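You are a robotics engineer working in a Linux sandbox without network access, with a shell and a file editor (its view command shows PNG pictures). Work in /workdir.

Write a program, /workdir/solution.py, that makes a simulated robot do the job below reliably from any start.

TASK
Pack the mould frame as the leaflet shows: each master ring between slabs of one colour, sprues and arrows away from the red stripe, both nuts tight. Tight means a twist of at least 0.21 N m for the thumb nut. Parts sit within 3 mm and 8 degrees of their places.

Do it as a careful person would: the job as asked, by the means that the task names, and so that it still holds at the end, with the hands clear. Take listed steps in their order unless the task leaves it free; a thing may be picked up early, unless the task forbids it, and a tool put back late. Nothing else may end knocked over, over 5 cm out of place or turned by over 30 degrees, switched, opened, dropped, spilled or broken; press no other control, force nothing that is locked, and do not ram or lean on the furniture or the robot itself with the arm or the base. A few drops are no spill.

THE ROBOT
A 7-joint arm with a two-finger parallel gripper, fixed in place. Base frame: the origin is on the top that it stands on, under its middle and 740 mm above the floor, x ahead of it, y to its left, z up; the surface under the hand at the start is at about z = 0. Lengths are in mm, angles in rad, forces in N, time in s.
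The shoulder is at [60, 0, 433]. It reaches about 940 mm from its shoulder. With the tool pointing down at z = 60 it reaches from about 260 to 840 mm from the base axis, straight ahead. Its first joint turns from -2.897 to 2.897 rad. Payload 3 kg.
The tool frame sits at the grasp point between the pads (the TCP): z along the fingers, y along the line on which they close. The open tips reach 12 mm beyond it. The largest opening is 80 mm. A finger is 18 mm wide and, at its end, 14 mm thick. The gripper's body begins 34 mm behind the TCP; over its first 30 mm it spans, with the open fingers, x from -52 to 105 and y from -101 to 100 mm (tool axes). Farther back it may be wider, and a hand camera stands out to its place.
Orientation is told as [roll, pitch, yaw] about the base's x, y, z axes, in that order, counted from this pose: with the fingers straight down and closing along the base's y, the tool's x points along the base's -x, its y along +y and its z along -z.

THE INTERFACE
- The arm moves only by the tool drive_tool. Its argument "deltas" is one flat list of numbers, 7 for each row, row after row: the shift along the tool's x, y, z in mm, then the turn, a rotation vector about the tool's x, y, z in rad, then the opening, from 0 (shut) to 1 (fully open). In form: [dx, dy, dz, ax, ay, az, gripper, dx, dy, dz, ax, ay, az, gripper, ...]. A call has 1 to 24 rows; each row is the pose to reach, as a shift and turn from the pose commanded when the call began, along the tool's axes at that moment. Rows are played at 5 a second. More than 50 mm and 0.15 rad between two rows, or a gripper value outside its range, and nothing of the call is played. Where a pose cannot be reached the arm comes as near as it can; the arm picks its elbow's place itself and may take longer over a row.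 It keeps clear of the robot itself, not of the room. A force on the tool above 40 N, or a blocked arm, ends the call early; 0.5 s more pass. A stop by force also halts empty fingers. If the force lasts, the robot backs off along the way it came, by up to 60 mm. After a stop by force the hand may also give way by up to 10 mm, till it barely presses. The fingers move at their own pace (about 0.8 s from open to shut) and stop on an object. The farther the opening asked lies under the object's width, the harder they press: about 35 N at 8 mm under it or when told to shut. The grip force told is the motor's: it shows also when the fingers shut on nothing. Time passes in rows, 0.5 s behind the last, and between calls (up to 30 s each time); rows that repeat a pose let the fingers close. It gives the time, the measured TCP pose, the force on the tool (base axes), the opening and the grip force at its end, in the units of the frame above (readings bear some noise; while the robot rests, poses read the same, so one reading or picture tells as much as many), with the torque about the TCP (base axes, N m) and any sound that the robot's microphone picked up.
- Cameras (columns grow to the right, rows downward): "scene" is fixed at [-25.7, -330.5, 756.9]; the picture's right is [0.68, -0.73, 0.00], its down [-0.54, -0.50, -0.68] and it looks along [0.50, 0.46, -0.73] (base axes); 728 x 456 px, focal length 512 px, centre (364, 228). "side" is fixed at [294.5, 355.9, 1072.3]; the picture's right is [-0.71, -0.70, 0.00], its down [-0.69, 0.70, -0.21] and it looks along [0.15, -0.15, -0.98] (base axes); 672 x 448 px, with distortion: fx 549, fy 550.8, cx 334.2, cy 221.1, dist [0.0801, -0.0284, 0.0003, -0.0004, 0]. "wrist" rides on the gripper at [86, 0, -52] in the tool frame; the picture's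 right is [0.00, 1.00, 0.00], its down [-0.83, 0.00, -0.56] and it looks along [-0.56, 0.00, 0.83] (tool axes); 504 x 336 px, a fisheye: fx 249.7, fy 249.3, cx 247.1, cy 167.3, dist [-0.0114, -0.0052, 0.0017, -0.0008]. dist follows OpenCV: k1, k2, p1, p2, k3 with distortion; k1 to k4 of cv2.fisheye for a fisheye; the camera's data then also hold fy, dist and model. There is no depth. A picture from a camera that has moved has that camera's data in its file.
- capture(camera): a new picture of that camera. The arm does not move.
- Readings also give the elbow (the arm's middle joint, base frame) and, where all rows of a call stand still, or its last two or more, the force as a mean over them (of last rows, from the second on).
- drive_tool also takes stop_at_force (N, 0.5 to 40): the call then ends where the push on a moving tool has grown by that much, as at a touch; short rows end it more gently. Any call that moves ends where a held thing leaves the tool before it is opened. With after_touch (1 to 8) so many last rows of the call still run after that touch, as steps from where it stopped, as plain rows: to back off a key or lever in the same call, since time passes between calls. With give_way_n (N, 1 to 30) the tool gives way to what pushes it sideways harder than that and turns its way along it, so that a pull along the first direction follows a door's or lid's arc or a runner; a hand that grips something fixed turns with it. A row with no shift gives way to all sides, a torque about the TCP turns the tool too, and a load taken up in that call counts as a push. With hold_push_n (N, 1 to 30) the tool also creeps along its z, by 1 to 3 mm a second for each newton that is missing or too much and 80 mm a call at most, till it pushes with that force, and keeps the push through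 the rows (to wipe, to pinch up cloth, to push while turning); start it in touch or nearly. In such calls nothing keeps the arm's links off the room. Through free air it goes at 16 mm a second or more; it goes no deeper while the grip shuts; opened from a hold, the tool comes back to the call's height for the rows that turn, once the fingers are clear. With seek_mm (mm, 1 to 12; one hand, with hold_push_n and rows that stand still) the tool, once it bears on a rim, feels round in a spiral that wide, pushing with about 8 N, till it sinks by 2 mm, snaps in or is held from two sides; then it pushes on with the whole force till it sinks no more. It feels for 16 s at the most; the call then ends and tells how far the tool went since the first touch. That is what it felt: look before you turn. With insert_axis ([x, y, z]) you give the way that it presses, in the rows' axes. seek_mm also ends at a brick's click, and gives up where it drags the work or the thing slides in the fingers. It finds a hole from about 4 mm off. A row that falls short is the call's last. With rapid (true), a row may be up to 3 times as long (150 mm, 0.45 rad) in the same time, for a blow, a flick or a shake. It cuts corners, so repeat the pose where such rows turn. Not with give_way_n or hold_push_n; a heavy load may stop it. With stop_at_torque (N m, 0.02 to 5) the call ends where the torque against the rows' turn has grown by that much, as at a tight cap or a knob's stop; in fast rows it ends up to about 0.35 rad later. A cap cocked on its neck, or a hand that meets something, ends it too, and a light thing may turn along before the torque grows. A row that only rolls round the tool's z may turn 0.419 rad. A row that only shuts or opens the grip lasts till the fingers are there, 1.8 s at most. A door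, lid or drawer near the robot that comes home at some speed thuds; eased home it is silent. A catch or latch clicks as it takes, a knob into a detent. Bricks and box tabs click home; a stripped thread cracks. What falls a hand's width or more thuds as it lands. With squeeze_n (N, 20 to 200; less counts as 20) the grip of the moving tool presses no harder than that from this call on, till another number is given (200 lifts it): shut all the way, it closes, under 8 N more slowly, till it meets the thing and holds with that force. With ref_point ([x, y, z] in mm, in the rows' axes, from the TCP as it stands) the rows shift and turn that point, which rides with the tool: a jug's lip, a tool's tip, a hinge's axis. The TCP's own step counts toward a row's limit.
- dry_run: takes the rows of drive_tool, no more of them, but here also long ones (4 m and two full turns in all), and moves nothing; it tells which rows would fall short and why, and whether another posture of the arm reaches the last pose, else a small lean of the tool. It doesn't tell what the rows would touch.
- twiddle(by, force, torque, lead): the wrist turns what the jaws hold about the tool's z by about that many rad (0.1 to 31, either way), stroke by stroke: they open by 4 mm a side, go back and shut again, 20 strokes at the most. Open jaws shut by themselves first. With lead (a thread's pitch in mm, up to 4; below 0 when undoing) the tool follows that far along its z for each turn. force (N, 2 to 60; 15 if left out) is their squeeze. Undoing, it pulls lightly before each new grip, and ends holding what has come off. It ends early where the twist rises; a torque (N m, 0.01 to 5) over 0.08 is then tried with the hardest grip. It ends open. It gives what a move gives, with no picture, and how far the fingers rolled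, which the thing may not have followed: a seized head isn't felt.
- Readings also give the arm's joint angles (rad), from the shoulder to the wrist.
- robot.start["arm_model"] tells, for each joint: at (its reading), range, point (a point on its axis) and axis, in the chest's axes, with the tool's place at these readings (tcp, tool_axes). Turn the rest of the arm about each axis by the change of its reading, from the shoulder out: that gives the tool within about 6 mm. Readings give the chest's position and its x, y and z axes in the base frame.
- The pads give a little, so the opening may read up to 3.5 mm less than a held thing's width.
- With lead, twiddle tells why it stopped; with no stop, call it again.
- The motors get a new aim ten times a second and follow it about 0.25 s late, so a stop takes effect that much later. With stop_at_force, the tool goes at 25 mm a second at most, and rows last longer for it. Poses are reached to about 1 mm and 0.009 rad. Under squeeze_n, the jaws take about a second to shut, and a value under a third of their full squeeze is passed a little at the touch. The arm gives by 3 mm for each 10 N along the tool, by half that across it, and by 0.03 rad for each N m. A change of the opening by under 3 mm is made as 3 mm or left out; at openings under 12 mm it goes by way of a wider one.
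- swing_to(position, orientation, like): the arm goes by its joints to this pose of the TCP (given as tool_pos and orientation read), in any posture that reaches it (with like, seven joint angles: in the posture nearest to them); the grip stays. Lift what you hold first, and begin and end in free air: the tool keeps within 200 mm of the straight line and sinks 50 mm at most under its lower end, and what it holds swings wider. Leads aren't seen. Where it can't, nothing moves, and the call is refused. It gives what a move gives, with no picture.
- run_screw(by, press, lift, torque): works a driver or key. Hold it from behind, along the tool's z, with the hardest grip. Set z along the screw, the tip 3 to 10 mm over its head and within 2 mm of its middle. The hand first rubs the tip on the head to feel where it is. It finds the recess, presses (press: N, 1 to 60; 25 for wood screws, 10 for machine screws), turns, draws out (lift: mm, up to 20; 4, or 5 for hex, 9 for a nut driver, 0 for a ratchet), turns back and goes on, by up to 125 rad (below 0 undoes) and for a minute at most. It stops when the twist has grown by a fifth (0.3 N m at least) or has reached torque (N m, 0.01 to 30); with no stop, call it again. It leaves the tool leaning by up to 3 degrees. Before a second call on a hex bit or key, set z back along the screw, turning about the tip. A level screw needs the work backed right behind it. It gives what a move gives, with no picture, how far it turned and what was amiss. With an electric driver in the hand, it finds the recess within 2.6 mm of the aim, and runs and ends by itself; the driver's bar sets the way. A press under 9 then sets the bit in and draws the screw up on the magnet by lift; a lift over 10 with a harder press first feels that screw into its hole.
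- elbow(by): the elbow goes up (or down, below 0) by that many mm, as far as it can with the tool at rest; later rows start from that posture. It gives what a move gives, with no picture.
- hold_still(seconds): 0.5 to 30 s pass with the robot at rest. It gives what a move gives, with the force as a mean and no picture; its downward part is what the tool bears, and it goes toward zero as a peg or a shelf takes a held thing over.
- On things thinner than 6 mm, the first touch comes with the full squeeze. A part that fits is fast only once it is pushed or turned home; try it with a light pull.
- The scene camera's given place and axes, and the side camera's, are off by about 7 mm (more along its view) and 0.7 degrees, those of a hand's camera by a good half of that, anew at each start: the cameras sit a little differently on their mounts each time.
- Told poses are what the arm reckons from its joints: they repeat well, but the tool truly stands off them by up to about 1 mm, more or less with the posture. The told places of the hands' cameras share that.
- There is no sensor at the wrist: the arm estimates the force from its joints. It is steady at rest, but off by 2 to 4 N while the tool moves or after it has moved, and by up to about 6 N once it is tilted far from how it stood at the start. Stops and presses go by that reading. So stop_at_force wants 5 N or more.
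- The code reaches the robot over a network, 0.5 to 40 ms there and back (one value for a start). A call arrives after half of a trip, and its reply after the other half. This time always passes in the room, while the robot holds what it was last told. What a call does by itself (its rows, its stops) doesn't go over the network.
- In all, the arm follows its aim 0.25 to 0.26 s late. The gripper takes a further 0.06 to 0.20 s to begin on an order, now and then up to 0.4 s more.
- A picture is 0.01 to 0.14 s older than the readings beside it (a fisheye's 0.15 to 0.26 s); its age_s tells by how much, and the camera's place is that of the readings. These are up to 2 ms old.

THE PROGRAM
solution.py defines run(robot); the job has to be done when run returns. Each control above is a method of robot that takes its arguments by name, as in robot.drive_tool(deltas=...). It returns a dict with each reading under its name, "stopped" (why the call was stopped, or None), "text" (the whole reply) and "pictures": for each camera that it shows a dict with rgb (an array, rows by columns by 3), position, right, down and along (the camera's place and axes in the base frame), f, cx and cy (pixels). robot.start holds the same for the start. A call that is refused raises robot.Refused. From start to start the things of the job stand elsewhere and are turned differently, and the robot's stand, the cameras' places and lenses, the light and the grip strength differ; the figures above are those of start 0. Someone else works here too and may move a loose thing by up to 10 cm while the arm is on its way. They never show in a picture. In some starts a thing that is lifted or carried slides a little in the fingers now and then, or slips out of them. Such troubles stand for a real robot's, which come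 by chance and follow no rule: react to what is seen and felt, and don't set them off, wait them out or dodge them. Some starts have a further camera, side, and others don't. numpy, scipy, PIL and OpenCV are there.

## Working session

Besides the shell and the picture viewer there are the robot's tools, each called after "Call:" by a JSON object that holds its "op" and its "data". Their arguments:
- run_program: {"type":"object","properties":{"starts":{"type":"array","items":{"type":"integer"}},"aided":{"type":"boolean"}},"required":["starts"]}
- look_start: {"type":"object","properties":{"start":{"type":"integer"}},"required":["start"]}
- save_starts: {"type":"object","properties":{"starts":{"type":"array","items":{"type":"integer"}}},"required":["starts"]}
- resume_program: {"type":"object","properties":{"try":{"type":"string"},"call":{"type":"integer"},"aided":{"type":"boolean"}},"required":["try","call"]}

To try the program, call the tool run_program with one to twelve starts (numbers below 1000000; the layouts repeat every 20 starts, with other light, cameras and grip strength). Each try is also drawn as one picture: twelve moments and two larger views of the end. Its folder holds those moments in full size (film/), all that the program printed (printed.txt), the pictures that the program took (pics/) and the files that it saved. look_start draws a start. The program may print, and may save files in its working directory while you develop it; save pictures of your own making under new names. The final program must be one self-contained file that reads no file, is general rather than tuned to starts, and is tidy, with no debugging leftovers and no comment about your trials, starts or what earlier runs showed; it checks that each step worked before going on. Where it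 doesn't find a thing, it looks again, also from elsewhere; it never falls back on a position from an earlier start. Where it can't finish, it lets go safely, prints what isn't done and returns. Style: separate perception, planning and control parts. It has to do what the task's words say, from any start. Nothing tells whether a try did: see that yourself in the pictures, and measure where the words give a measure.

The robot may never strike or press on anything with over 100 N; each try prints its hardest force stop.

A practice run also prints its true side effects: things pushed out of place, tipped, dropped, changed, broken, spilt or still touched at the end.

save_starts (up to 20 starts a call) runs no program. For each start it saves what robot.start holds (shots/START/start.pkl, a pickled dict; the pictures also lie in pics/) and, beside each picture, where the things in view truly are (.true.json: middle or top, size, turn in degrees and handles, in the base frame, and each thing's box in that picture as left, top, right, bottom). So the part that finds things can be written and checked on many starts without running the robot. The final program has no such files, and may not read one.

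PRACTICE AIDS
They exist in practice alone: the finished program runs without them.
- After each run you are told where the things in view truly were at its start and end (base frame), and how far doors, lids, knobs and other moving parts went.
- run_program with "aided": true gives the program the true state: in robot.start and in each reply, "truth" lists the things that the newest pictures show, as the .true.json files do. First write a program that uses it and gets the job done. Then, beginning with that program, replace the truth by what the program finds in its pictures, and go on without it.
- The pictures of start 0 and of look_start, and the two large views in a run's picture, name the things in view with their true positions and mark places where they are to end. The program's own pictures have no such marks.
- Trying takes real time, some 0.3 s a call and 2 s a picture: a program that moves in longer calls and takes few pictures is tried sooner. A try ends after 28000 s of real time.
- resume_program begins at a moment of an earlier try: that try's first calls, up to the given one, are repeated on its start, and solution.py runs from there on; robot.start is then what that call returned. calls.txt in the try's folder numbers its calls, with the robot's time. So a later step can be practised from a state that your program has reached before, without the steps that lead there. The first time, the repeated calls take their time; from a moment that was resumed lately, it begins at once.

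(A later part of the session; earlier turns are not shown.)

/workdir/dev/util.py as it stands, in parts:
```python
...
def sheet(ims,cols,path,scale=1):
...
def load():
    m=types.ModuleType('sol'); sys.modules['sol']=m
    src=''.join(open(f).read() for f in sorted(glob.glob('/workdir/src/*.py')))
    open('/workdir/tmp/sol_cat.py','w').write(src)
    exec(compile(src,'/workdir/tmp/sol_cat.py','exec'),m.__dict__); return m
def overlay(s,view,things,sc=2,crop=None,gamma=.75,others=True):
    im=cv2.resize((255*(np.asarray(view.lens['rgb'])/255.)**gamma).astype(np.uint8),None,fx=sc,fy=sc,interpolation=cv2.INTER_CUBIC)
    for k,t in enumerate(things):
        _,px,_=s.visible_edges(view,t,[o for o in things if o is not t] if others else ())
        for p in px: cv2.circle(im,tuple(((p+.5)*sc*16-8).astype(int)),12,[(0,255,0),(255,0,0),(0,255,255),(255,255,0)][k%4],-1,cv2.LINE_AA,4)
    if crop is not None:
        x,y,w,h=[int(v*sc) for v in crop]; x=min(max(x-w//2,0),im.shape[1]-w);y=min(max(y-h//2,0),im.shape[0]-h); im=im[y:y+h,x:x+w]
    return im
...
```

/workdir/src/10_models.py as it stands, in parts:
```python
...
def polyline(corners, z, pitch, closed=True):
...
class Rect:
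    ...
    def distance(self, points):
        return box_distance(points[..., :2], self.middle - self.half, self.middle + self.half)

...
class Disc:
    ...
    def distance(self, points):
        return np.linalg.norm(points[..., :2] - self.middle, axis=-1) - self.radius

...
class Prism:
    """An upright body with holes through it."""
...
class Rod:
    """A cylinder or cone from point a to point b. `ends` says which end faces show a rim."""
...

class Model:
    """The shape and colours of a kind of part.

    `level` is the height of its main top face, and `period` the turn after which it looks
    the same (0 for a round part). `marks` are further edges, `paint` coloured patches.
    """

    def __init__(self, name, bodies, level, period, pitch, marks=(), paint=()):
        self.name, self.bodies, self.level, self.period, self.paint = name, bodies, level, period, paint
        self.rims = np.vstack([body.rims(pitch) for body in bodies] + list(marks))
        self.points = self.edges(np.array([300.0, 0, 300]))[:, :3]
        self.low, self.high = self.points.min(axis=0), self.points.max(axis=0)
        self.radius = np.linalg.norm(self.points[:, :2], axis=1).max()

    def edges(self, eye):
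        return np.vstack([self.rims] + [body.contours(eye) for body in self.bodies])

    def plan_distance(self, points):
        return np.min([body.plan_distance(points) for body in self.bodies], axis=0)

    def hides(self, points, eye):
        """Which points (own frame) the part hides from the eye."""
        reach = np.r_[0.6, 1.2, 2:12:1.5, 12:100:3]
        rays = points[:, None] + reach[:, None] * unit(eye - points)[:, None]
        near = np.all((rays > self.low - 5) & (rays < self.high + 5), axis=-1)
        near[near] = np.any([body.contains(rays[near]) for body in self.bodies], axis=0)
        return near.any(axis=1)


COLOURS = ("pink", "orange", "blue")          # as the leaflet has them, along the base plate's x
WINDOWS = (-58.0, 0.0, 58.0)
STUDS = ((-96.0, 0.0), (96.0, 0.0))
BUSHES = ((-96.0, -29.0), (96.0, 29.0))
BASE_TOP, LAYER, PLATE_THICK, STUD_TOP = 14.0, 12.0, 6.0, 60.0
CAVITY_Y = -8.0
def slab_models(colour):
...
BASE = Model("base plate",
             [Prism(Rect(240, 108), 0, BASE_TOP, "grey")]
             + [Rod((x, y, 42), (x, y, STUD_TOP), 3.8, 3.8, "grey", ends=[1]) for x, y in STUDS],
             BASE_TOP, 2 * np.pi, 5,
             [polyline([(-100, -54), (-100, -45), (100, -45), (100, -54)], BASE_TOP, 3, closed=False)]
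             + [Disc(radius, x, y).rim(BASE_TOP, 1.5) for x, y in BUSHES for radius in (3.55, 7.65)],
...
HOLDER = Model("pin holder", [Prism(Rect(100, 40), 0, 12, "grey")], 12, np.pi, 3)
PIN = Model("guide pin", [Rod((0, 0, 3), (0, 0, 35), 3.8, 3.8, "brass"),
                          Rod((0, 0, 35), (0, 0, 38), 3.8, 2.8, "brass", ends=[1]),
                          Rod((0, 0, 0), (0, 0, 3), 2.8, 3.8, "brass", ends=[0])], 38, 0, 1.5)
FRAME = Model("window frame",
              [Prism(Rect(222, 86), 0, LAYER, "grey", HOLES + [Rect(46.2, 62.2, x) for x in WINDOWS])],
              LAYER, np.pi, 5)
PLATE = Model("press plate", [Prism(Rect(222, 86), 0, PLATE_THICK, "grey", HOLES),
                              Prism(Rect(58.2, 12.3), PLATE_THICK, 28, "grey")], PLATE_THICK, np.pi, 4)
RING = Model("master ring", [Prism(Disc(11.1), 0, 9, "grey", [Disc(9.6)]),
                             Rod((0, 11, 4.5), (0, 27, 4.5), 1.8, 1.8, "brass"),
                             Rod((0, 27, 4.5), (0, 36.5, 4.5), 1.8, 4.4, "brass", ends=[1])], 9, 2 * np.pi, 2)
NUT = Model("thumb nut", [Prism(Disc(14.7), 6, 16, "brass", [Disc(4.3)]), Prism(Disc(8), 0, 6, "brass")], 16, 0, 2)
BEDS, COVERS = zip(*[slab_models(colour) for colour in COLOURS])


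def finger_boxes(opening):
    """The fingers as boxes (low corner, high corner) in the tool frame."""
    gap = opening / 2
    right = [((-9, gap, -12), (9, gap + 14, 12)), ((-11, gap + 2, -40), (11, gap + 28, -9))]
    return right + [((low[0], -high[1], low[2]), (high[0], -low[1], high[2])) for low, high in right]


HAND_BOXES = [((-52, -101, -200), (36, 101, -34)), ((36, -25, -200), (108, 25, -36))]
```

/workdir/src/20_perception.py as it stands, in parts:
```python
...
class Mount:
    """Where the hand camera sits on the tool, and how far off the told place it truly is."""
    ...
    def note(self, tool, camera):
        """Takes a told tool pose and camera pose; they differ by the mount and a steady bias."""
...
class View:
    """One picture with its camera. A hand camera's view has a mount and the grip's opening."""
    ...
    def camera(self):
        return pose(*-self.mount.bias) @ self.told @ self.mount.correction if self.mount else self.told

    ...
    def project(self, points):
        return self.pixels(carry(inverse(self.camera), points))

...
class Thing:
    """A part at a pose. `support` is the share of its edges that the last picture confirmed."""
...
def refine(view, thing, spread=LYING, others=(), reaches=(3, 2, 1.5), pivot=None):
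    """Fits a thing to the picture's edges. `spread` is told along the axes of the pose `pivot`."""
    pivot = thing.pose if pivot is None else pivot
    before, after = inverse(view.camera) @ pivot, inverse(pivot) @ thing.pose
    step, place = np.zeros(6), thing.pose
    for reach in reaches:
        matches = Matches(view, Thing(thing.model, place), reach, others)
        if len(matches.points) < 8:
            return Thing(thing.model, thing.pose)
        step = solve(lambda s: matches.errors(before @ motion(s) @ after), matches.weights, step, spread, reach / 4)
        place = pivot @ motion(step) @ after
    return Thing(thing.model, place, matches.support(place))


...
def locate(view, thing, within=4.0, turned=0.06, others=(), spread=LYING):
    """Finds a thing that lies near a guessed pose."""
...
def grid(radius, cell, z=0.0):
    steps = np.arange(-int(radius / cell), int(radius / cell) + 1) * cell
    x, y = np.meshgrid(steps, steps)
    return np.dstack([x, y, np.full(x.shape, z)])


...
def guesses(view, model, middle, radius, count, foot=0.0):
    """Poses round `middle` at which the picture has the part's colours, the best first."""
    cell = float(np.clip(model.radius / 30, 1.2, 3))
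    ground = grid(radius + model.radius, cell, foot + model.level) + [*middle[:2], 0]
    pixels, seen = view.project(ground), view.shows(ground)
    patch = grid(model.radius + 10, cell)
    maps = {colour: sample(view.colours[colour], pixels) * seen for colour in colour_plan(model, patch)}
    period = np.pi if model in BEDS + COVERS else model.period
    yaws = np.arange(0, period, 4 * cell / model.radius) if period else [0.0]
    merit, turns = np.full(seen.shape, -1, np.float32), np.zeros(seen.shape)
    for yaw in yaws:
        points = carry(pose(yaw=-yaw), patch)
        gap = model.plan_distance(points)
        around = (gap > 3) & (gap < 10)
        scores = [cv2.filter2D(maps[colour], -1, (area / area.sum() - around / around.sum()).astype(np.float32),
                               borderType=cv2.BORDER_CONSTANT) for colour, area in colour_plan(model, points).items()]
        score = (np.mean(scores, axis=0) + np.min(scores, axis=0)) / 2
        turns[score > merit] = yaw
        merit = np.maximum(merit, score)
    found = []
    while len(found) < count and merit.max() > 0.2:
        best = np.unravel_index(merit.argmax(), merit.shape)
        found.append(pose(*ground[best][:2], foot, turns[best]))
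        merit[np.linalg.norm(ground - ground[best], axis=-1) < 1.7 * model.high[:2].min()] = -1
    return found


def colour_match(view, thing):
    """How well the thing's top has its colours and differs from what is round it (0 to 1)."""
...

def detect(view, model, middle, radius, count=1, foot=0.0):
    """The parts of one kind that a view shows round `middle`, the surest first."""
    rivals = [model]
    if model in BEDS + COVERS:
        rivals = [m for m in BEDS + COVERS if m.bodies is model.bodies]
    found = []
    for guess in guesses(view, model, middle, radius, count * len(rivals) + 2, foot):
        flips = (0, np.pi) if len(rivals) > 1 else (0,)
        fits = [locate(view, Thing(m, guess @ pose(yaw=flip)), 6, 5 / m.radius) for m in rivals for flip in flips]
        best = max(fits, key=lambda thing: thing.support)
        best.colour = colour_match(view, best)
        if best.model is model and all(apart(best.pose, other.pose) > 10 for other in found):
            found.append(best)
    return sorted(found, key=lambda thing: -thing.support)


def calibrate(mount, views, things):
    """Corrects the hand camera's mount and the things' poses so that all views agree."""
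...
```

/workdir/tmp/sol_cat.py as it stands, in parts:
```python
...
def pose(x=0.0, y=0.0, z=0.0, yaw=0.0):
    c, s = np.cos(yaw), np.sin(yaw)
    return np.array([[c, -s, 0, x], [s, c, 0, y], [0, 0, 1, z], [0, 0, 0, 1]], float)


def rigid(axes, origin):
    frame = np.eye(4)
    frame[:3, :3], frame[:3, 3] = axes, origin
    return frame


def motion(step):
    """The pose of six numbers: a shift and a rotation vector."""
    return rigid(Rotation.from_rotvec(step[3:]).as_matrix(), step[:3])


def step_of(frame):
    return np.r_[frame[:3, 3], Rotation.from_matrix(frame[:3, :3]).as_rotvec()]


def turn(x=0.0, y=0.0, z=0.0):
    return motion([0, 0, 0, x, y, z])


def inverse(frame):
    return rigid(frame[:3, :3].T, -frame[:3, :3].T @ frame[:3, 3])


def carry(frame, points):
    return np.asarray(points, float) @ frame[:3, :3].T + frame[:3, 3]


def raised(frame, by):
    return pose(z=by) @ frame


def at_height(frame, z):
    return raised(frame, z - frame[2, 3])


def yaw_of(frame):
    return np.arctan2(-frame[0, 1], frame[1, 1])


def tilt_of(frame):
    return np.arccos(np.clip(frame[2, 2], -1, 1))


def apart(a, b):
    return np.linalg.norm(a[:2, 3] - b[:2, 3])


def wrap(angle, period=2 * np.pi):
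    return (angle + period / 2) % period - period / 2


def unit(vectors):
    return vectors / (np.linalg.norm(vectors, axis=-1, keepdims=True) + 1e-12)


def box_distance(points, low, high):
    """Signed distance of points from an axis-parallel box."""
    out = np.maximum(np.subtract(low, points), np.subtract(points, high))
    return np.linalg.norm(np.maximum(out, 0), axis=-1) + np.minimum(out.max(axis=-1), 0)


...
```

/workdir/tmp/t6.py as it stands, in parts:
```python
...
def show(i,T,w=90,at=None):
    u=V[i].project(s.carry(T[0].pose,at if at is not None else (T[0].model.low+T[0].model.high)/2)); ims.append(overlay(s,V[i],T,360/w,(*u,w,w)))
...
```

```bash
cd /workdir; python3 - <<'E'
import re
p='src/10_models.py';t=open(p).read()
t=t.replace('''class Model:
    """The shape''','''class Board:
    """A card that stands on its foot edge, along x, and leans back toward y."""

    def __init__(self, width, length, slope, colour):
        self.width, self.length, self.colour, self.lean = width, length, colour, turn(x=slope)

    def plan_distance(self, points):
        return Rect(self.width, 30, 0, 15).distance(points)

    def contains(self, points):
        return np.zeros(points.shape[:-1], bool)

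    def rims(self, pitch):
        half = self.width / 2
        rim = polyline([(-half, 120), (-half, 0), (half, 0), (half, 120)], 0, pitch, closed=False)
        return np.c_[carry(self.lean, rim[:, :3]), carry(self.lean, rim[:, 3:])]

    def contours(self, eye):
        return np.zeros((0, 6))

    def face(self):
        across, up = np.linspace(-0.5, 0.5, 50) * self.width, np.linspace(0, self.length, 30)
        return carry(self.lean, [(x, y, 0) for x in across for y in up])


class Model:
    """The shape''')
t=t.replace('''COLOURS = (''','''class Stack:
    """The base plate with what is packed on it, as one model. Its things have poses on the plate."""

    def __init__(self, base):
        self.things, self.radius, self.period = [base], base.model.radius, base.model.period

    def of(self, model):
        return [thing for thing in self.things if thing.model is model]

    def edges(self, eye):
        own = [(thing.pose, thing.model.edges(carry(inverse(thing.pose), eye))) for thing in self.things]
        return np.vstack([np.c_[carry(place, rows[:, :3]), rows[:, 3:] @ place[:3, :3].T] for place, rows in own])

    def hides(self, points, eye):
        hidden = np.zeros(len(points), bool)
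        for thing in self.things[::-1]:
            back = inverse(thing.pose)
            hidden[~hidden] = thing.model.hides(carry(back, points[~hidden]), carry(back, eye))
        return hidden

    def plan_distance(self, points):
        return self.things[0].model.plan_distance(points)

    @property
    def points(self):
        return np.vstack([thing.points for thing in self.things])


COLOURS = (''')
t=t.replace('14.0, 12.0, 6.0, 60.0','14.0, 12.0, 6.0, 56.0').replace('Rod((x, y, 42), (x, y, STUD_TOP), 3.8, 3.8,','Rod((x, y, 37), (x, y, STUD_TOP), 3.7, 3.7,')
t=t.replace('[Disc(4.3)]), Prism(Disc(8)','[Disc(4.6)]), Prism(Disc(8)')
t=t.replace('''BEDS, COVERS = zip(*[slab_models(colour) for colour in COLOURS])
''','''BEDS, COVERS = zip(*[slab_models(colour) for colour in COLOURS])
SLABS = BEDS + COVERS
LEAFLET = Model("leaflet", [Board(420, 297, np.radians(60), "grey")], 5, 2 * np.pi, 6)
LEAFLET.points = LEAFLET.bodies[0].face()

TIP = 9.5                                     # how far the pads reach beyond the TCP
''')
t=t.replace("right = [((-9, gap, -12), (9, gap + 14, 12)), ((-11, gap + 2, -40), (11, gap + 28, -9))]","right = [((-9, gap, -10), (9, gap + 14, TIP)), ((-10, gap + 6, -18), (10, gap + 21, -7)),\n             ((-11, gap + 9, -45), (11, gap + 27, -16))]")
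t=t.replace('''(108, 25, -36))]
''','''(108, 25, -36))]
STAND = np.vstack([Rect(356, 362, -21, 44).rim(z, 8)[:, :3] for z in (78, 100)])   # the plate under the arm
''')
open(p,'w').write(t)
p='src/20_perception.py';t=open(p).read()
t=t.replace("BEDS + COVERS","SLABS")
t=t.replace("    step, place = np.zeros(6), thing.pose\n","    step, place = np.zeros(6), thing.pose\n    spread = np.multiply(spread, [1, 1, 1, 1, 1, thing.model.period > 0])\n")
t=t.replace("period = np.pi if model in SLABS else","period = np.pi if model in (*SLABS, LEAFLET) else").replace("flips = (0, np.pi) if len(rivals) > 1 else (0,)","flips = (0, np.pi) if model in (*SLABS, LEAFLET) else (0,)")
t=t.replace('''        best.colour = colour_match(view, best)
        if best.model is model and all(apart(best.pose, other.pose) > 10 for other in found):
            found.append(best)
    return sorted(found, key=lambda thing: -thing.support)''','''        if best.model is model and is_there(view, best) and all(apart(best.pose, t.pose) > 10 for t in found):
            found.append(best)
    return sorted(found, key=lambda thing: -thing.support)''')
t=t.replace('''def detect(''','''def is_there(view, thing):
    colour = colour_match(view, thing)
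    return colour > 0.25 and thing.support > 0.45 and thing.support + colour / 2 > 0.92


def detect(''')
open(p,'w').write(t)
E
cat > src/30_planning.py <<'E'
# ======================================================================================
# Planning
# ======================================================================================

DOWN = turn(y=np.pi)                          # the tool's axes with the fingers straight down
TRAVEL = 75.0                                 # the lowest point of hand and load clears everything here


class Reach:
    """Which tool poses the arm can take."""

    def __init__(self, start):
        model = start["arm_model"]
        joints = np.array(model["point"])
        self.shoulder = joints[1] + start["chest position"]
        self.stretch = np.linalg.norm(joints[3] - joints[1]) + np.linalg.norm(joints[5] - joints[3])
        self.crank, self.hand = np.linalg.norm(joints[6] - joints[5]), np.linalg.norm(model["tcp"] - joints[6])
        self.roll_middle, self.roll_half = -np.mean(model["range"][6]), np.ptp(model["range"][6]) / 2

    def radius(self, point):
        return np.linalg.norm(point[:2] - self.shoulder[:2])

    def bearing(self, point):
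        return np.arctan2(point[1] - self.shoulder[1], point[0] - self.shoulder[0])

    def roll(self, tool):
        """How far the last joint is from the middle of its range."""
        return wrap(yaw_of(tool) - self.bearing(carry(tool, (0, 0, -self.hand))) - self.roll_middle)

    def slack(self, tool):
        """The room that is left to the nearest limit; below 0 the pose is out of reach."""
        top = carry(tool, (0, 0, -self.hand))
        x, y, z = carry(inverse(tool), self.shoulder) + [0, 0, self.hand]
        stretch = self.stretch - np.hypot(np.hypot(x, y) - self.crank, z)
        return min(stretch - 2, self.radius(top) - 225, 100 * (self.roll_half - 0.12 - abs(self.roll(tool))))


def clearance(tool, opening, obstacles):
    """The least distance of the hand from the obstacles' points."""
    points = carry(inverse(tool), obstacles)
    points = points[np.abs(points[:, :2]).max(axis=1) < 140]
    return min(box_distance(points, *box).min(initial=30) for box in finger_boxes(opening) + HAND_BOXES)


def lowest(tool, boxes):
    corners = [corner for low, high in boxes for corner in itertools.product(*zip(low, high))]
    return carry(tool, corners)[:, 2].min()


class Grasp:
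    """The tool's pose in a part's frame, with the width between the pads."""

    def __init__(self, x, y, tips, yaw, lean, width, cost=0.0):
        height = tips + TIP * np.cos(lean) + 9 * abs(np.sin(lean))
        self.tool = pose(x, y, height, yaw) @ DOWN @ turn(y=lean)
        self.width, self.cost = width, cost + 12 * abs(lean)
        self.opening = min(80.0, width + 12)


def fitting_grasps(model):
    """The grasps with which a part can be put in its place."""
    across, along = (np.pi / 2, -np.pi / 2), (0, np.pi)
    all_round = np.radians(np.arange(0, 360, 15))
    if model is PIN:
        return [Grasp(0, 0, 23, yaw, lean, 8) for yaw in all_round for lean in np.radians(np.arange(-24, 25, 6))]
    if model is NUT:
        return [Grasp(0, 0, 4, yaw, 0, 30) for yaw in all_round]
    if model is FRAME:
        return [Grasp(0, 0, 5.5, yaw, 0, 69.8) for yaw in across]
    if model is PLATE:
        return [Grasp(0, 0, 11, yaw, 0, 58.2) for yaw in across]
    if model is RING:
        return [Grasp(0, 0, 3.5, yaw + skew, 0, 22.2, 4 * abs(skew)) for yaw in across for skew in (-0.6, -0.3, 0, 0.3, 0.6)]
    return ([Grasp(0, 0, 5.5, yaw, 0, 44.8) for yaw in across] + [Grasp(0, 0, 5.5, yaw, 0, 60.9, 2) for yaw in along])


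def fetching_grasps(model):
    """The grasps with which a part can be shifted to where it is easier to take."""
    across, along = (np.pi / 2, -np.pi / 2), (0, np.pi)
    leans = np.radians(np.arange(-12, 37, 4))
    if model is FRAME:
        return ([Grasp(0, y, 2.5, yaw, lean, 69.8, abs(y) / 3) for y in (-18, -9, 0, 9, 18) for yaw in across for lean in leans]
                + [Grasp(x, 0, 2.5, yaw, lean, width, cost) for x, width, cost in ((-29, 11.8, 2), (29, 11.8, 2), (-96, 30, 6), (96, 30, 6))
                   for yaw in across for lean in leans])
    if model in SLABS:
        return ([Grasp(0, y, 2, yaw, lean, 44.8, abs(y) / 6) for y in (-24, -12, 0, 12, 24) for yaw in across for lean in leans]
                + [Grasp(x, 0, 2, yaw, lean, 60.9, abs(x) / 6) for x in (-17, -9, 0, 9, 17) for yaw in along for lean in leans])
    return fitting_grasps(model)


def equal_poses(model, place):
    """The poses in which the part looks as it does in this one."""
    return [place @ pose(yaw=yaw) for yaw in np.arange(0, 2 * np.pi - 0.01, model.period or np.pi / 12)]


class Planner:
    def __init__(self, reach):
        self.reach = reach

    def cost(self, tool, opening, obstacles):
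        """How awkward a tool pose is; infinite where it is out of reach or would collide."""
        slack = min(self.reach.slack(tool), self.reach.slack(raised(tool, 40)))
        if slack < 0 or lowest(tool, HAND_BOXES) < 6:
            return np.inf
        room = clearance(tool, opening, obstacles)
        return np.inf if room < 0.2 else 30 / (slack + 5) + 12 / (room + 1)

    def grasp_to_fit(self, part, obstacles, seat, obstacles_there):
        """The best grasp to bring a part to its seat, and the pose that the part then has there."""
        options = [(g.cost + self.cost(part.pose @ g.tool, g.opening, obstacles), g) for g in fitting_grasps(part.model)]
        best = (np.inf, None, None)
        for taking, grasp in sorted(options, key=lambda option: option[0])[:10]:
            for place in equal_poses(part.model, seat) if taking < np.inf else ():
                tool = place @ grasp.tool
                off_front = abs(wrap(yaw_of(tool) - yaw_of(seat) - np.pi / 2))
                cost = taking + off_front + self.cost(raised(tool, 7), grasp.width + 6, obstacles_there) / 2
                if cost < best[0]:
                    best = (cost, grasp, place)
        return best

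    def viewpoint(self, target, height, obstacles, yaw, avoid=()):
        """A tool pose, near this yaw, from which the hand camera sees a point well."""
        options = []
        for turned, slant, lift in itertools.product(np.radians(np.arange(-180, 180, 15)), (0.45, 0.3, 0.6, 0.75), (0, 50)):
            ahead = (height + lift + 52 - target[2]) * np.tan(slant) - 86
            tool = pose(target[0], target[1], height + lift, yaw + turned) @ pose(-ahead) @ DOWN
            repeated = sum(abs(wrap(yaw_of(tool) - yaw_of(other))) < 0.9 for other in avoid)
            if self.reach.slack(tool) > 15:
                options.append((abs(turned) + 3 * abs(slant - 0.45) + lift / 40 + 5 * repeated, tool))
        for _, tool in sorted(options, key=lambda option: option[0]):
            if clearance(tool, 80, obstacles) > 12:
                return tool
        return None

    def between(self, a, b, share):
        """A pose on the way from a to b that keeps the last joint within its range."""
        spin = wrap(yaw_of(b) - yaw_of(a))
        wanted = self.reach.roll(b) - self.reach.roll(a) + self.reach.bearing(b[:, 3]) - self.reach.bearing(a[:, 3])
        spin += 2 * np.pi * np.round((wanted - spin) / (2 * np.pi))
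        lean = step_of(inverse(pose(yaw=spin) @ a) @ b)[3:]
        axes = (pose(yaw=share * spin) @ a @ turn(*share * lean))[:3, :3]
        return rigid(axes, a[:3, 3] + share * (b[:3, 3] - a[:3, 3]))

    def route(self, a, b, height, obstacles):
        """Waypoints from a to b that cross at this height or more and keep off the arm's column."""
        count = int(max(apart(a, b) / 45, abs(self.reach.roll(b) - self.reach.roll(a)) / 0.3)) + 1
        for extra in range(0, 200, 20):
            ends = [at_height(end, max(end[2, 3], height + extra)) for end in (a, b)]
            way = [self.between(*ends, k / count) for k in range(count + 1)]
            least = min(260.0, *[self.reach.radius(end[:, 3]) for end in ends])
            for tool in way:
                tool[:2, 3] += unit(tool[:2, 3] - self.reach.shoulder[:2]) * max(0, least - self.reach.radius(tool[:, 3]))
            if all(clearance(tool, 80, obstacles) > 8 for tool in way[1:-1]):
                break
        return way + [b]


E
cat > src/40_control.py <<'E'
# ======================================================================================
# Control
# ======================================================================================

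class Failure(Exception):
    """A step did not work."""


class Arm:
    """Moves the tool by absolute poses, and keeps track of the pose that is commanded."""

    def __init__(self, robot, planner):
        self.robot, self.planner, self.mount = robot, planner, Mount()
        self.read(robot.start)
        self.aim, self.opening = self.pose, self.width

    def read(self, reply):
        axes = Rotation.from_euler("xyz", reply["orientation"]).as_matrix() @ DOWN[:3, :3]
        self.pose, self.width = rigid(axes, reply["tool_pos"]), reply["grip_width"]
        self.force, self.torque = np.array(reply["wrist_force"]), np.array(reply["ft_torque"])
        self.stopped, self.text = reply["stopped"], reply["text"]

    def view_of(self, picture):
        view = View(picture, self.mount, self.width)
        self.mount.note(self.pose, view.told)
        return view

    def look(self):
        return self.view_of(self.robot.capture(camera="wrist")["pictures"]["wrist"])

    def play(self, poses, **options):
        """Drives through the poses, one for each row. Tells whether nothing stopped it."""
        for first in range(0, len(poses), 24):
            batch = poses[first:first + 24]
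            rows = [np.r_[step_of(inverse(self.aim) @ p), np.clip(self.opening / 80, 0, 1)] for p in batch]
            self.read(self.robot.drive_tool(deltas=np.ravel(rows).tolist(), **options))
            strayed = np.linalg.norm(self.pose[:3, 3] - batch[-1][:3, 3])
            self.aim = self.pose if self.stopped or strayed > 15 else batch[-1]
            if self.stopped or strayed > 15:
                return False
        return True

    def move(self, *waypoints, stride=40.0, settle=0, **options):
        """Goes through the waypoints by at most `stride` a row, then rests for `settle` rows."""
        poses, at = [], self.aim
        for goal in waypoints:
            swing = 8 * np.linalg.norm(step_of(inverse(at) @ self.planner.between(at, goal, 1 / 8))[3:])
            count = int(np.ceil(max(np.linalg.norm(goal[:3, 3] - at[:3, 3]) / stride, swing / 0.135) - 1e-6))
            poses += [self.planner.between(at, goal, (k + 1) / count) for k in range(count)]
            at = goal
        return self.play(poses + [at] * max(settle, not poses), **options)

    def grip(self, opening):
        self.opening = opening
        self.play([self.aim] * 3)


E
cat > src/50_job.py <<'E'
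# ======================================================================================
# The job
# ======================================================================================

STOCK = {HOLDER: 1, LEAFLET: 1, FRAME: 2, RING: 3, PLATE: 1, NUT: 2, **{slab: 1 for slab in SLABS}}
STEADY = (0.6, 0.6, 0.6, 0.003, 0.003, 0.004)


class Job:
    def __init__(self, robot):
        self.robot = robot
        self.reach = Reach(robot.start)
        self.planner = Planner(self.reach)
        self.arm = Arm(robot, self.planner)
        self.stack = Stack(Thing(BASE, np.eye(4)))
        self.mould, self.bench, self.views = None, [], []

    def obstacles(self, but=None):
        things = [thing for thing in [self.mould, *self.bench] if thing and thing is not but]
        return np.vstack([STAND] + [thing.points for thing in things])

    def travel(self, goal, below=TIP, settle=3):
        way = self.planner.route(self.arm.aim, goal, TRAVEL + below, self.obstacles())
        if not self.arm.move(*way, stride=48, settle=settle):
            raise Failure(f"the arm was stopped on its way: {self.arm.stopped}")

    def look_at(self, target, height, yaw=None, avoid=()):
        yaw = yaw_of(self.arm.aim) if yaw is None else yaw
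        tool = self.planner.viewpoint(target, height, self.obstacles(), yaw, avoid)
        if tool is None:
            return None
        self.arm.opening = 80.0
        self.travel(tool)
        return self.arm.look()

    def find_mould(self):
        pictures = self.robot.start["pictures"]
        views = [self.arm.view_of(pictures["wrist"])] + [View(p) for name, p in pictures.items() if name != "wrist"]
        for view in views:
            found = detect(view, BASE, self.reach.shoulder, 750)
            if found:
                break
        base = found[0]
        front = yaw_of(base.pose) + np.pi / 2
        self.arm.move(at_height(self.arm.aim, max(self.arm.aim[2, 3], 300)))
        view = self.look_at(carry(base.pose, (0, 20, 0)), 220, front)
        base = detect(view, BASE, base.pose[:, 3], 100)[0]
        self.mould = Thing(self.stack, base.pose)
        views = [view]
        for yaw, height, y in ((0, 90, 0), (-1, 110, 0), (1.2, 110, 0), (2.1, 100, -10), (np.pi, 90, -25)):
            tool = base.pose @ pose(0, y, height, np.pi / 2 + yaw) @ DOWN
            if self.reach.slack(tool) > 5:
                self.travel(tool, settle=4)
                views.append(self.arm.look())
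        misfit = calibrate(self.arm.mount, views, [base])
        log('calib', len(views), misfit, self.arm.mount.correction, base.pose, self.arm.mount.on_tool[:3, 3], self.arm.mount.bias)  # DBG
        self.mould.pose = base.pose
        self.take_stock(view)

    def take_stock(self, view):
        self.views.append(view)
        eye = view.camera[:3, 3]
        middle = eye[:2] - 0.45 * eye[2] * view.tool[:2, 0]
        for model, count in STOCK.items():
            for thing in detect(view, model, middle, 1.1 * eye[2], count):
                self.bench.append(thing)
        kept = []
        for thing in sorted(self.bench, key=lambda t: -t.support):
            free = all(other.plan_distance(thing.pose[:3, 3]) > 5 and apart(other.pose, thing.pose) > 20 for other in kept + [self.mould])
            if free and sum(other.model is thing.model for other in kept) < STOCK[thing.model]:
                kept.append(thing)
        self.bench = kept

    def survey(self):
        front = yaw_of(self.mould.pose) + np.pi / 2
        for x, y in ((-230, 70), (-250, -130), (0, -140), (230, -60), (230, 110)):
            view = self.look_at(carry(self.mould.pose, (x, y, 0)), 180)
            if view:
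                self.take_stock(view)
        for t in self.bench:  # DBG
            log(t.model.name, t.pose, t.support)  # DBG
        holder = [t for t in self.bench if t.model is HOLDER][0]
        self.bench += [Thing(PIN, holder.pose @ pose(x, 0, 4)) for x in (-30, 30)]

    def pick(self, part, seat):
        arm = self.arm
        others = [t for t in self.bench if t is not part] + [self.mould]
        cost, grasp, place = self.planner.grasp_to_fit(part, self.obstacles(part), seat, self.obstacles(part))
        view = self.look_at(part.pose[:3, 3], 85, yaw_of(part.pose @ grasp.tool))
        seen = locate(view, part, 5, 0.1, others)
        log('seen', part.model.name, seen.pose, seen.support, cost, grasp.tool, pic=(view, [seen]))  # DBG
        part.pose = seen.pose
        arm.opening = grasp.opening
        tool = part.pose @ grasp.tool
        self.travel(raised(tool, 25), settle=3)
        view = arm.look()
        seen = locate(view, part, 2, 0.03, others)
        log('close', inverse(part.pose) @ seen.pose, seen.support, pic=(view, [seen]))  # DBG
        arm.move(tool, stride=5, settle=2, stop_at_force=10)
        arm.grip(0)
        view = arm.look()
        held = Thing(part.model, part.pose)
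        seen = refine(view, held, (1, 1, 0.3, 0.004, 0.004, 0.02), others, pivot=view.tool)
        log('shut', arm.width, inverse(view.tool) @ seen.pose @ grasp.tool, seen.support, pic=(view, [seen]))  # DBG
        self.bench.remove(part)
        arm.move(raised(tool, 20), stride=10)
        return Thing(part.model, inverse(view.tool) @ seen.pose), grasp, place

    def align(self, held, place, hover, on=None):
        """Brings the held part `hover` over its place (told on the base plate)."""
        arm = self.arm
        self.travel(raised(self.mould.pose @ place, hover + 3) @ inverse(held.pose), below=held.pose[2, 3], settle=0)
        arm.move(raised(arm.aim, -3), settle=3)
        for attempt in range(5):
            view = arm.look()
            part = Thing(held.model, view.tool @ held.pose)
            mould = refine(view, self.mould, STEADY, [part], pivot=self.mould.pose @ place)
            part = refine(view, part, (0.7, 0.7, 0.4, 0.01, 0.02, 0.02), [mould], pivot=view.tool)
            log('slide', inverse(view.tool) @ part.pose @ inverse(held.pose), 'mould', inverse(self.mould.pose @ place) @ mould.pose @ place)  # DBG
            wanted = raised(mould.pose @ place, hover)
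            error = step_of(inverse(wanted) @ part.pose)
            if not held.model.period:
                error[5] = 0
            log('align', motion(error), part.support, mould.support, pic=(view, [part, mould]))  # DBG
            if np.hypot(*error[:2]) + abs(error[5]) * held.model.radius < 0.3 or attempt == 4:
                break
            goal = part.pose @ inverse(motion(error)) @ inverse(part.pose) @ arm.aim
            arm.move(raised(goal, 3), goal, settle=3)
        return hover + error[2]

    def fit(self, model, seat, hover, short):
        arm = self.arm
        parts = [t for t in self.bench if t.model is model]
        world = self.mould.pose @ seat
        part = min(parts, key=lambda t: self.planner.grasp_to_fit(t, self.obstacles(t), world, self.obstacles(t))[0])
        if self.planner.grasp_to_fit(part, self.obstacles(part), world, self.obstacles(part))[1] is None:
            self.fetch(part, world)
        held, grasp, place = self.pick(part, world)
        place = inverse(self.mould.pose) @ place
        gap = self.align(held, place, hover)
        goal = raised(arm.aim, short - gap)
        arm.move(goal, stride=2, settle=2, stop_at_force=12)
        view = arm.look()
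        part = refine(view, Thing(model, view.tool @ held.pose), (0.7, 0.7, 0.4, 0.01, 0.02, 0.02), [self.mould], pivot=view.tool)
        log('down', inverse(goal) @ arm.pose, arm.force, inverse(self.mould.pose @ place) @ part.pose, pic=(view, [part, self.mould]))  # DBG
        if model is NUT:
            return
        if arm.pose[2, 3] > goal[2, 3] + 2.5:
            raise Failure("stuck")
        arm.grip(min(80, grasp.width + 7))
        arm.move(raised(arm.aim, 25), stride=13)
        view = self.look_at(world[:3, 3], 100)
        part = Thing(model, self.mould.pose @ place)
        mould = refine(view, self.mould, STEADY, [part], pivot=part.pose)
        part = refine(view, part, (1, 1, 1, 0.02, 0.02, 0.03), [mould])
        log('placed', inverse(mould.pose @ place) @ part.pose, part.support, pic=(view, [part, mould]))  # DBG
        self.stack.things.append(Thing(model, place))

    def fetch(self, part, seat):
        arm = self.arm
        obstacles = self.obstacles(part)
        view = self.look_at(part.pose[:3, 3], 100)
        part.pose = locate(view, part, 5, 0.1).pose
        cost, grasp = min(((g.cost + self.planner.cost(part.pose @ g.tool, g.opening, obstacles), g) for g in fetching_grasps(part.model)), key=lambda o: o[0])
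        log('fetch', cost, grasp.tool, self.reach.slack(part.pose @ grasp.tool))  # DBG
        spots = sorted(grid(200, 15).reshape(-1, 3), key=np.linalg.norm)
        for shift in spots:
            there = Thing(part.model, pose(*shift) @ part.pose)
            if not 270 < self.reach.radius(there.pose[:, 3]) < 740 or there.plan_distance(obstacles[obstacles[:, 2] < 60]).min() < 12:
                continue
            if self.planner.cost(there.pose @ grasp.tool, grasp.opening, obstacles) < 8 and self.planner.grasp_to_fit(there, obstacles, seat, obstacles)[0] < 9:
                break
        tool = part.pose @ grasp.tool
        arm.opening = grasp.opening
        self.travel(raised(tool, 25))
        view = arm.look()
        seen = locate(view, part, 3, 0.03)
        log('close', inverse(part.pose) @ seen.pose, seen.support, there.pose, pic=(view, [seen]))  # DBG
        arm.move(tool, stride=5, settle=2, stop_at_force=12)
        arm.grip(0)
        log('shut', arm.width, inverse(tool) @ arm.pose, pic=(arm.look(), [seen]))  # DBG
        arm.move(raised(tool, 20), raised(there.pose @ grasp.tool, 20), stride=15, settle=3)
        log('carried', arm.width, pic=(arm.look(), [Thing(part.model, raised(there.pose, 20))]))  # DBG
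        arm.move(raised(there.pose @ grasp.tool, 0.3), stride=4, stop_at_force=12)
        arm.grip(grasp.opening)
        arm.move(raised(arm.aim, 30), stride=15)
        part.pose = there.pose

    def steps(self):
        first, second, top = BASE_TOP, BASE_TOP + LAYER, BASE_TOP + 2 * LAYER
        steps = [(PIN, pose(x, y, 4), 12, 0) for x, y in BUSHES]
        steps += [(FRAME, pose(z=first), STUD_TOP + 3 - first, 0)]
        steps += [(bed, pose(x, 0, first), 15, 7.5) for bed, x in zip(BEDS, WINDOWS)]
        steps += [(RING, pose(x, CAVITY_Y, second - 4.5), 8, 2) for x in WINDOWS]
        steps += [(FRAME, pose(z=second), STUD_TOP + 3 - second, 0)]
        steps += [(cover, pose(x, 0, second), 15, 7.5) for cover, x in zip(COVERS, WINDOWS)]
        steps += [(PLATE, pose(z=top), STUD_TOP + 3 - top, 0)]
        return steps + [(NUT, pose(x, y, STUD_TOP), 4, -1) for x, y in STUDS]


E
cat > dev/debug.py <<'E'


# ---- development harness ----
import pickle as _pk, io as _io, base64 as _b64, zlib as _zl, time as _tm, traceback as _tb
_LOG = []; _PICS = []; _N = [0]; _T = [0.0]
_MODELS = {m.name: m for m in list(globals().values()) + list(SLABS) if isinstance(m, Model)}
def _fmt(a):
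    if isinstance(a, np.ndarray) and a.shape == (4, 4):
        s = step_of(a)
        if np.linalg.norm(s[3:]) < 0.3: return '[%.2f %.2f %.2f|%.0f %.0f %.0f]' % (*s[:3], *s[3:] * 1e3)
        return '[%.1f %.1f %.1f|yaw %.1f tilt %.1f]' % (*s[:3], np.degrees(yaw_of(a)), np.degrees(tilt_of(a)))
    if isinstance(a, np.ndarray): return '(' + ' '.join('%.2f' % x for x in a.ravel()) + ')'
    if isinstance(a, (float, np.floating)): return '%.2f' % a
    return str(a)
def _pack(t): return ([_pack(x) for x in t.model.things] if isinstance(t.model, Stack) else t.model.name, t.pose.copy(), t.support)
def _unpack(p):
    if isinstance(p[0], str): return Thing(_MODELS[p[0]], p[1], p[2])
    st = Stack(_unpack(p[0][0])); st.things = [_unpack(x) for x in p[0]]; return Thing(st, p[1], p[2])
def log(*a, pic=None):
    line = '%d %.0fs ' % (_N[0], _T[0]) + ' '.join(_fmt(x) for x in a)
    if pic:
        v, ts = pic; line += ' #%d' % len(_PICS)
        _PICS.append(dict(line=line, lens={k: x for k, x in v.lens.items() if k != 'rgb'}, opening=v.opening, mount=(v.mount.on_tool, v.mount.bias, v.mount.correction), things=[_pack(t) for t in ts]))
    _LOG.append(line)
class _Spy:
    def __init__(s, r): s.r = r; s.start = r.start; s.Refused = r.Refused; s.calls = []; s.n = 0
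    def __getattr__(s, name):
        def f(**kw):
            d = getattr(s.r, name)(**kw); _N[0] += 1; _T[0] = d.get('time', _T[0])
            if name == 'capture':
                for p in d['pictures'].values(): p['n'] = s.n; p['cam'] = kw['camera']
                s.n += kw['camera'] == 'wrist'
            else:
                known = ('time', 'tool_pos', 'orientation', 'wrist_force', 'ft_torque', 'grip_', 'joint', 'elbow', 'chest')
                extra = ' / '.join(l for l in d['text'].split('\n') if not l.startswith(known))
                opts = {k: v for k, v in kw.items() if k != 'deltas'}
                s.calls.append('%d %s %s rows %d t %s p %s o %s F %s M %s g %s %s q %s | %s' % (_N[0], name, opts, len(kw.get('deltas', ())) // 7, d.get('time'), d.get('tool_pos'), d.get('orientation'), d.get('wrist_force'), d.get('ft_torque'), d.get('grip_width'), d.get('grip_force'), d.get('joint angles'), extra))
                if d['stopped'] or 'sound' in extra or 'hear' in extra or name not in ('drive_tool', 'hold_still'): log('!!', name, opts, extra[:400])
            return d
        return f
def _state(job):
    m = job.arm.mount
    return dict(call=_N[0], pairs=m.pairs[:40], corr=m.correction, on=m.on_tool, bias=m.bias, mould=_pack(job.mould), bench=[_pack(t) for t in job.bench], aim=job.arm.aim, opening=job.arm.opening)
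def _restore(job, s):
    m = job.arm.mount; m.pairs, m.correction, m.on_tool, m.bias = s['pairs'], s['corr'], s['on'], s['bias']
    job.mould = _unpack(s['mould']); job.stack = job.mould.model; job.bench = [_unpack(t) for t in s['bench']]
    job.arm.aim, job.arm.opening = s['aim'], s['opening']; _N[0] = s['call']
def run(robot):
    spy = _Spy(robot); job = Job(spy); states = {}; t0 = _tm.time()
    try:
        if _RESUME: _restore(job, _pk.loads(_zl.decompress(_b64.b64decode(_RESUME))))
        else: job.find_mould(); job.survey()
        for k, step in enumerate(job.steps()):
            if _FIRST <= k <= _LAST:
                states[k] = _state(job); log('== step', k, step[0].name); job.fit(*step)
        states[_LAST + 1] = _state(job)
        _extra(job)
    except Exception: log(_tb.format_exc()[-900:])
    log('real', _tm.time() - t0, 'cpu', _tm.process_time())
    open('log.txt', 'w').write('\n'.join(_LOG) + '\n'); open('replies.txt', 'w').write('\n'.join(spy.calls) + '\n')
    _pk.dump(dict(pics=_PICS, states=states), open('dbg.pkl', 'wb'))
def _extra(job): pass
E
cat > dev/build.py <<'E'
"""build.py [final] | [first last [rundir]] [extra.py]"""
import sys,glob,pickle,zlib,base64
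src=''.join(open(f).read() for f in sorted(glob.glob('/workdir/src/*.py')))
a=sys.argv[1:];extra=''
if a and a[-1].endswith('.py'): extra=open(a.pop()).read()
if a==['final']:
    src=''.join(l for l in src.splitlines(True) if '# DBG' not in l).rstrip()+'\n'
else:
    first,last=(int(a[0]),int(a[1])) if a else (0,99);res=None
    if len(a)>2:
        d=glob.glob(f'/workdir/runs/{int(a[2]):03d}_*')[0];st=pickle.load(open(d+'/dbg.pkl','rb'))['states'][first]
        res=base64.b64encode(zlib.compress(pickle.dumps(st))).decode();print('resume',d.split('/')[-1],'call',st['call'])
    src+=open('/workdir/dev/debug.py').read()+f'_FIRST,_LAST,_RESUME={first},{last},{res!r}\n'+extra
compile(src,'solution.py','exec');open('/workdir/solution.py','w').write(src)
E
cat >> dev/util.py <<'E'
def loaddbg():
    s=load(); exec(open('/workdir/dev/debug.py').read(),s.__dict__); return s
def rundir(n): return glob.glob(f'/workdir/runs/{int(n):03d}_*')[0]
def pics(s,n):
    d=rundir(n);D=pickle.load(open(d+'/dbg.pkl','rb'))
    import json,os
    F=sorted(glob.glob(d+'/pics/*_wrist.png'),key=lambda f:int(os.path.basename(f).split('_')[0]))
    J={}
    for f in F:
        j=json.load(open(f[:-3]+'json'));J[(tuple(j['position']),j['age_s'])]=f
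    def get(k):
        p=D['pics'][k];m=s.Mount();m.on_tool,m.bias,m.correction=p['mount']
        lens=dict(p['lens']);lens['rgb']=cv2.imread(J[(tuple(lens['position']),lens['age_s'])])[:,:,::-1].copy()
        return s.View(lens,m,p['opening']),[s._unpack(t) for t in p['things']],p['line']
    get.lines=[p['line'] for p in D['pics']];get.states=D['states']
    return get
E
cat > dev/show.py <<'E'
"""show.py run [z<width>] [raw] k k ... -> tmp/a.png"""
from util import *
s=loaddbg();g=pics(s,sys.argv[1]);ims=[];w=None;raw=False
for a in sys.argv[2:]:
    if a=='raw': raw=not raw;continue
    if a[0]=='z': w=int(a[1:]);continue
    if a[0]=='r': g=pics(s,a[1:]);continue
    v,T,l=g(int(a))
    if w:
        u=v.project(s.carry(T[0].pose,(T[0].model.low+T[0].model.high)/2));im=overlay(s,v,[] if raw else T,400/w,(*u,w,w*.8))
    else: im=overlay(s,v,[] if raw else T,1.25)
    im=np.ascontiguousarray(im);cv2.putText(im,a+' '+l.split()[2],(4,14),0,.5,(255,255,255),1);ims.append(im)
sheet(ims,min(len(ims),4 if w else 3),'/workdir/tmp/a.png')
E
python3 dev/build.py 0 2
```

```text
(no output)
```

Call:
{"op": "run_program", "data": {"starts": [0], "aided": true}}

```text
start 0: the program ran to its end; ended at 177 s after 83 calls; force stops 0; side effects: mf frame1 is still touched; picture: runs/006_start0/film.png
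truly, at the start (base frame, mm): guide pin middle [744.0, 278.0, 23.0], turned 43.0 degrees; guide pin middle [700.0, 237.0, 23.0], turned 43.0 degrees; window frame middle [235.0, 15.0, 6.0], turned -135.0 degrees; window frame middle [333.0, -85.0, 6.0], turned -129.0 degrees; pink rubber bed middle [508.0, 389.0, 6.0], turned -99.0 degrees; pink rubber cover middle [682.0, 325.0, 6.0], turned -137.0 degrees; master ring middle [441.0, 310.0, 5.0], turned 104.0 degrees; orange rubber bed middle [631.0, 390.0, 6.0], turned -138.0 degrees; orange rubber cover middle [749.0, 405.0, 6.0], turned -162.0 degrees; master ring middle [414.0, 234.0, 5.0], turned 135.0 degrees; blue rubber bed middle [539.0, 505.0, 6.0], turned -168.0 degrees; blue rubber cover middle [623.0, 258.0, 6.0], turned -133.0 degrees; master ring middle [364.0, 172.0, 5.0], turned 105.0 degrees; press plate middle [592.0, 69.0, 14.0], turned -133.0 degrees; thumb nut middle [482.0, -88.0, 8.0], turned 61.0 degrees; thumb nut middle [409.0, -151.0, 8.0], turned 82.0 degrees
truly, at the end (base frame, mm): guide pin middle [450.0, 65.0, 24.0], turned -120.0 degrees; guide pin middle [546.0, 241.0, 24.0], turned -120.0 degrees; window frame middle [235.0, 15.0, 6.0], turned -135.0 degrees; window frame middle [498.0, 153.0, 40.0], turned 45.0 degrees; pink rubber bed middle [508.0, 389.0, 6.0], turned -99.0 degrees; pink rubber cover middle [682.0, 325.0, 6.0], turned -137.0 degrees; master ring middle [441.0, 310.0, 5.0], turned 104.0 degrees; orange rubber bed middle [631.0, 390.0, 6.0], turned -138.0 degrees; orange rubber cover middle [749.0, 405.0, 6.0], turned -162.0 degrees; master ring middle [414.0, 234.0, 5.0], turned 135.0 degrees; blue rubber bed middle [539.0, 505.0, 6.0], turned -168.0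 degrees; blue rubber cover middle [623.0, 258.0, 6.0], turned -133.0 degrees; master ring middle [364.0, 172.0, 5.0], turned 105.0 degrees; press plate middle [592.0, 69.0, 14.0], turned -133.0 degrees; thumb nut middle [482.0, -88.0, 8.0], turned 61.0 degrees; thumb nut middle [409.0, -151.0, 8.0], turned 82.0 degrees
```

```bash
cd /workdir; cat runs/006*/log.txt
```

```text
11 20s calib 5 0.20 [-1.11 0.04 0.86|-6 1 3] [497.6 152.8 0.0|yaw -135.2 tilt 0.0] (86.38 0.02 -52.57) (0.57 1.42 -0.00)
21 76s blue cover [622.7 257.7 0.0|yaw -133.0 tilt 0.0] 1.00
21 76s pin holder [721.4 258.5 0.0|yaw 42.5 tilt 0.0] 1.00
21 76s window frame [332.5 -84.7 0.0|yaw 51.2 tilt 0.0] 0.99
21 76s window frame [234.8 15.9 0.0|yaw 44.4 tilt 0.0] 0.98
21 76s pink cover [682.3 324.7 0.0|yaw -137.1 tilt 0.0] 0.96
21 76s orange cover [750.2 404.1 0.0|yaw -162.5 tilt 0.0] 0.96
21 76s press plate [591.3 69.8 0.0|yaw 46.8 tilt 0.0] 0.95
21 76s blue bed [539.6 504.9 0.0|yaw -168.4 tilt 0.0] 0.93
21 76s pink bed [508.3 388.6 0.0|yaw -99.0 tilt 0.0] 0.93
21 76s orange bed [631.0 390.0 0.0|yaw -137.5 tilt 0.0] 0.92
21 76s thumb nut [408.35 -147.38 0.00|0 0 0] 0.90
21 76s thumb nut [482.18 -87.28 0.00|0 0 0] 0.90
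21 76s master ring [377.0 173.3 0.0|yaw 101.6 tilt 0.0] 0.78
21 76s master ring [423.8 244.0 0.0|yaw 140.8 tilt 0.0] 0.74
21 76s master ring [453.3 312.3 0.0|yaw 108.0 tilt 0.0] 0.62
21 76s == step 0 guide pin
23 91s seen guide pin [699.8 237.6 4.0|yaw 42.5 tilt 0.0] 0.62 1.56 [0.0 0.0 32.5|yaw 75.0 tilt 180.0] #0
25 92s close [-0.07 0.44 0.00|0 0 -0] 0.60 #1
28 96s shut 6.80 [-0.01 -0.13 -0.14|-3 0 -3] 0.37 #2
33 106s slide [-0.10 -0.07 -0.15|4 2 -0] mould [0.34 -0.14 -0.02|-2 2 -1]
33 106s align [-0.10 -0.47 -0.09|-5 -6 0] 0.65 0.86 #3
35 108s slide [-0.05 -0.10 -0.19|4 9 0] mould [0.27 -0.52 0.09|-1 2 -0]
35 108s align [-0.14 0.20 0.36|-9 4 0] 0.68 0.86 #4
37 110s down [-0.10 0.23 -1.19|2 5 3] (-1.50 0.30 5.60) [0.08 0.54 0.98|1 4 -2] #5
41 114s placed [-0.21 0.70 0.81|-2 -2 -0] 0.90 #6
41 114s == step 1 guide pin
44 123s seen guide pin [744.0 278.5 4.0|yaw 42.5 tilt 0.0] 0.47 1.78 [0.0 0.0 32.5|yaw 75.0 tilt 180.0] #7
46 125s close [0.45 0.52 0.00|0 0 -0] 0.66 #8
49 128s shut 6.80 [-0.75 -0.30 0.23|2 -1 1] 0.34 #9
54 138s slide [0.07 -0.02 0.05|1 3 0] mould [0.03 0.01 0.42|1 -0 0]
54 138s align [0.28 -0.07 -0.47|-4 -2 0] 0.40 0.81 #10
56 140s down [-0.76 0.18 -0.70|3 -6 -4] (2.30 -1.30 2.00) [0.09 1.07 1.23|4 -4 3] #11
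60 144s placed [-0.12 0.38 -0.40|-8 -3 0] 0.92 #12
60 144s == step 2 window frame
63 151s seen window frame [332.6 -84.9 0.0|yaw 51.2 tilt 0.0] 0.87 1.42 [0.0 0.0 15.0|yaw 90.0 tilt 180.0] #13
65 153s close [0.04 -0.06 0.00|0 0 -1] 0.87 #14
68 156s shut 69.80 [-0.10 -0.21 0.55|0 -2 -1] 0.88 #15
73 166s slide [-0.08 -0.07 -0.05|-1 -7 0] mould [0.02 -0.02 -0.00|-1 2 0]
73 166s align [0.35 0.06 -0.01|4 -1 4] 0.87 0.79 #16
75 167s slide [-0.09 -0.09 -0.04|-2 -7 -0] mould [0.17 -0.00 -0.23|-1 1 -1]
75 167s align [-0.72 0.01 0.17|4 0 -3] 0.85 0.82 #17
77 169s slide [0.01 -0.09 0.01|-1 -3 -0] mould [0.08 -0.11 -0.13|-0 0 -1]
77 169s align [-0.04 -0.47 -0.07|-9 0 -3] 0.94 0.82 #18
79 171s slide [-0.06 -0.08 -0.01|-1 -5 0] mould [-0.22 0.03 0.06|-1 0 -1]
79 171s align [0.37 0.51 0.17|2 -0 5] 0.89 0.81 #19
81 172s slide [-0.06 -0.09 -0.02|-1 -6 -0] mould [0.01 -0.03 0.06|-0 1 -1]
81 172s align [-0.33 -0.27 0.18|3 -1 -4] 0.87 0.81 #20
82 176s !! drive_tool {'stop_at_force': 12} stopped in row 17: the force on the tool changed by as much as was asked; the commanded pose now lies on the row's line, as far along as the tool got
83 176s down [-0.41 -0.04 -18.88|17 -1 -2] (0.90 1.40 1.70) [0.51 0.77 20.02|8 -45 7] #21
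83 176s Traceback (most recent call last):
  File "solution.py", line 1139, in run
    states[k] = _state(job); log('== step', k, step[0].name); job.fit(*step)
                                                              ~~~~~~~^^^^^^^
  File "solution.py", line 1033, in fit
    raise Failure("stuck")
<run_path>.Failure: stuck

83 176s real 148.28 cpu 62.80
```

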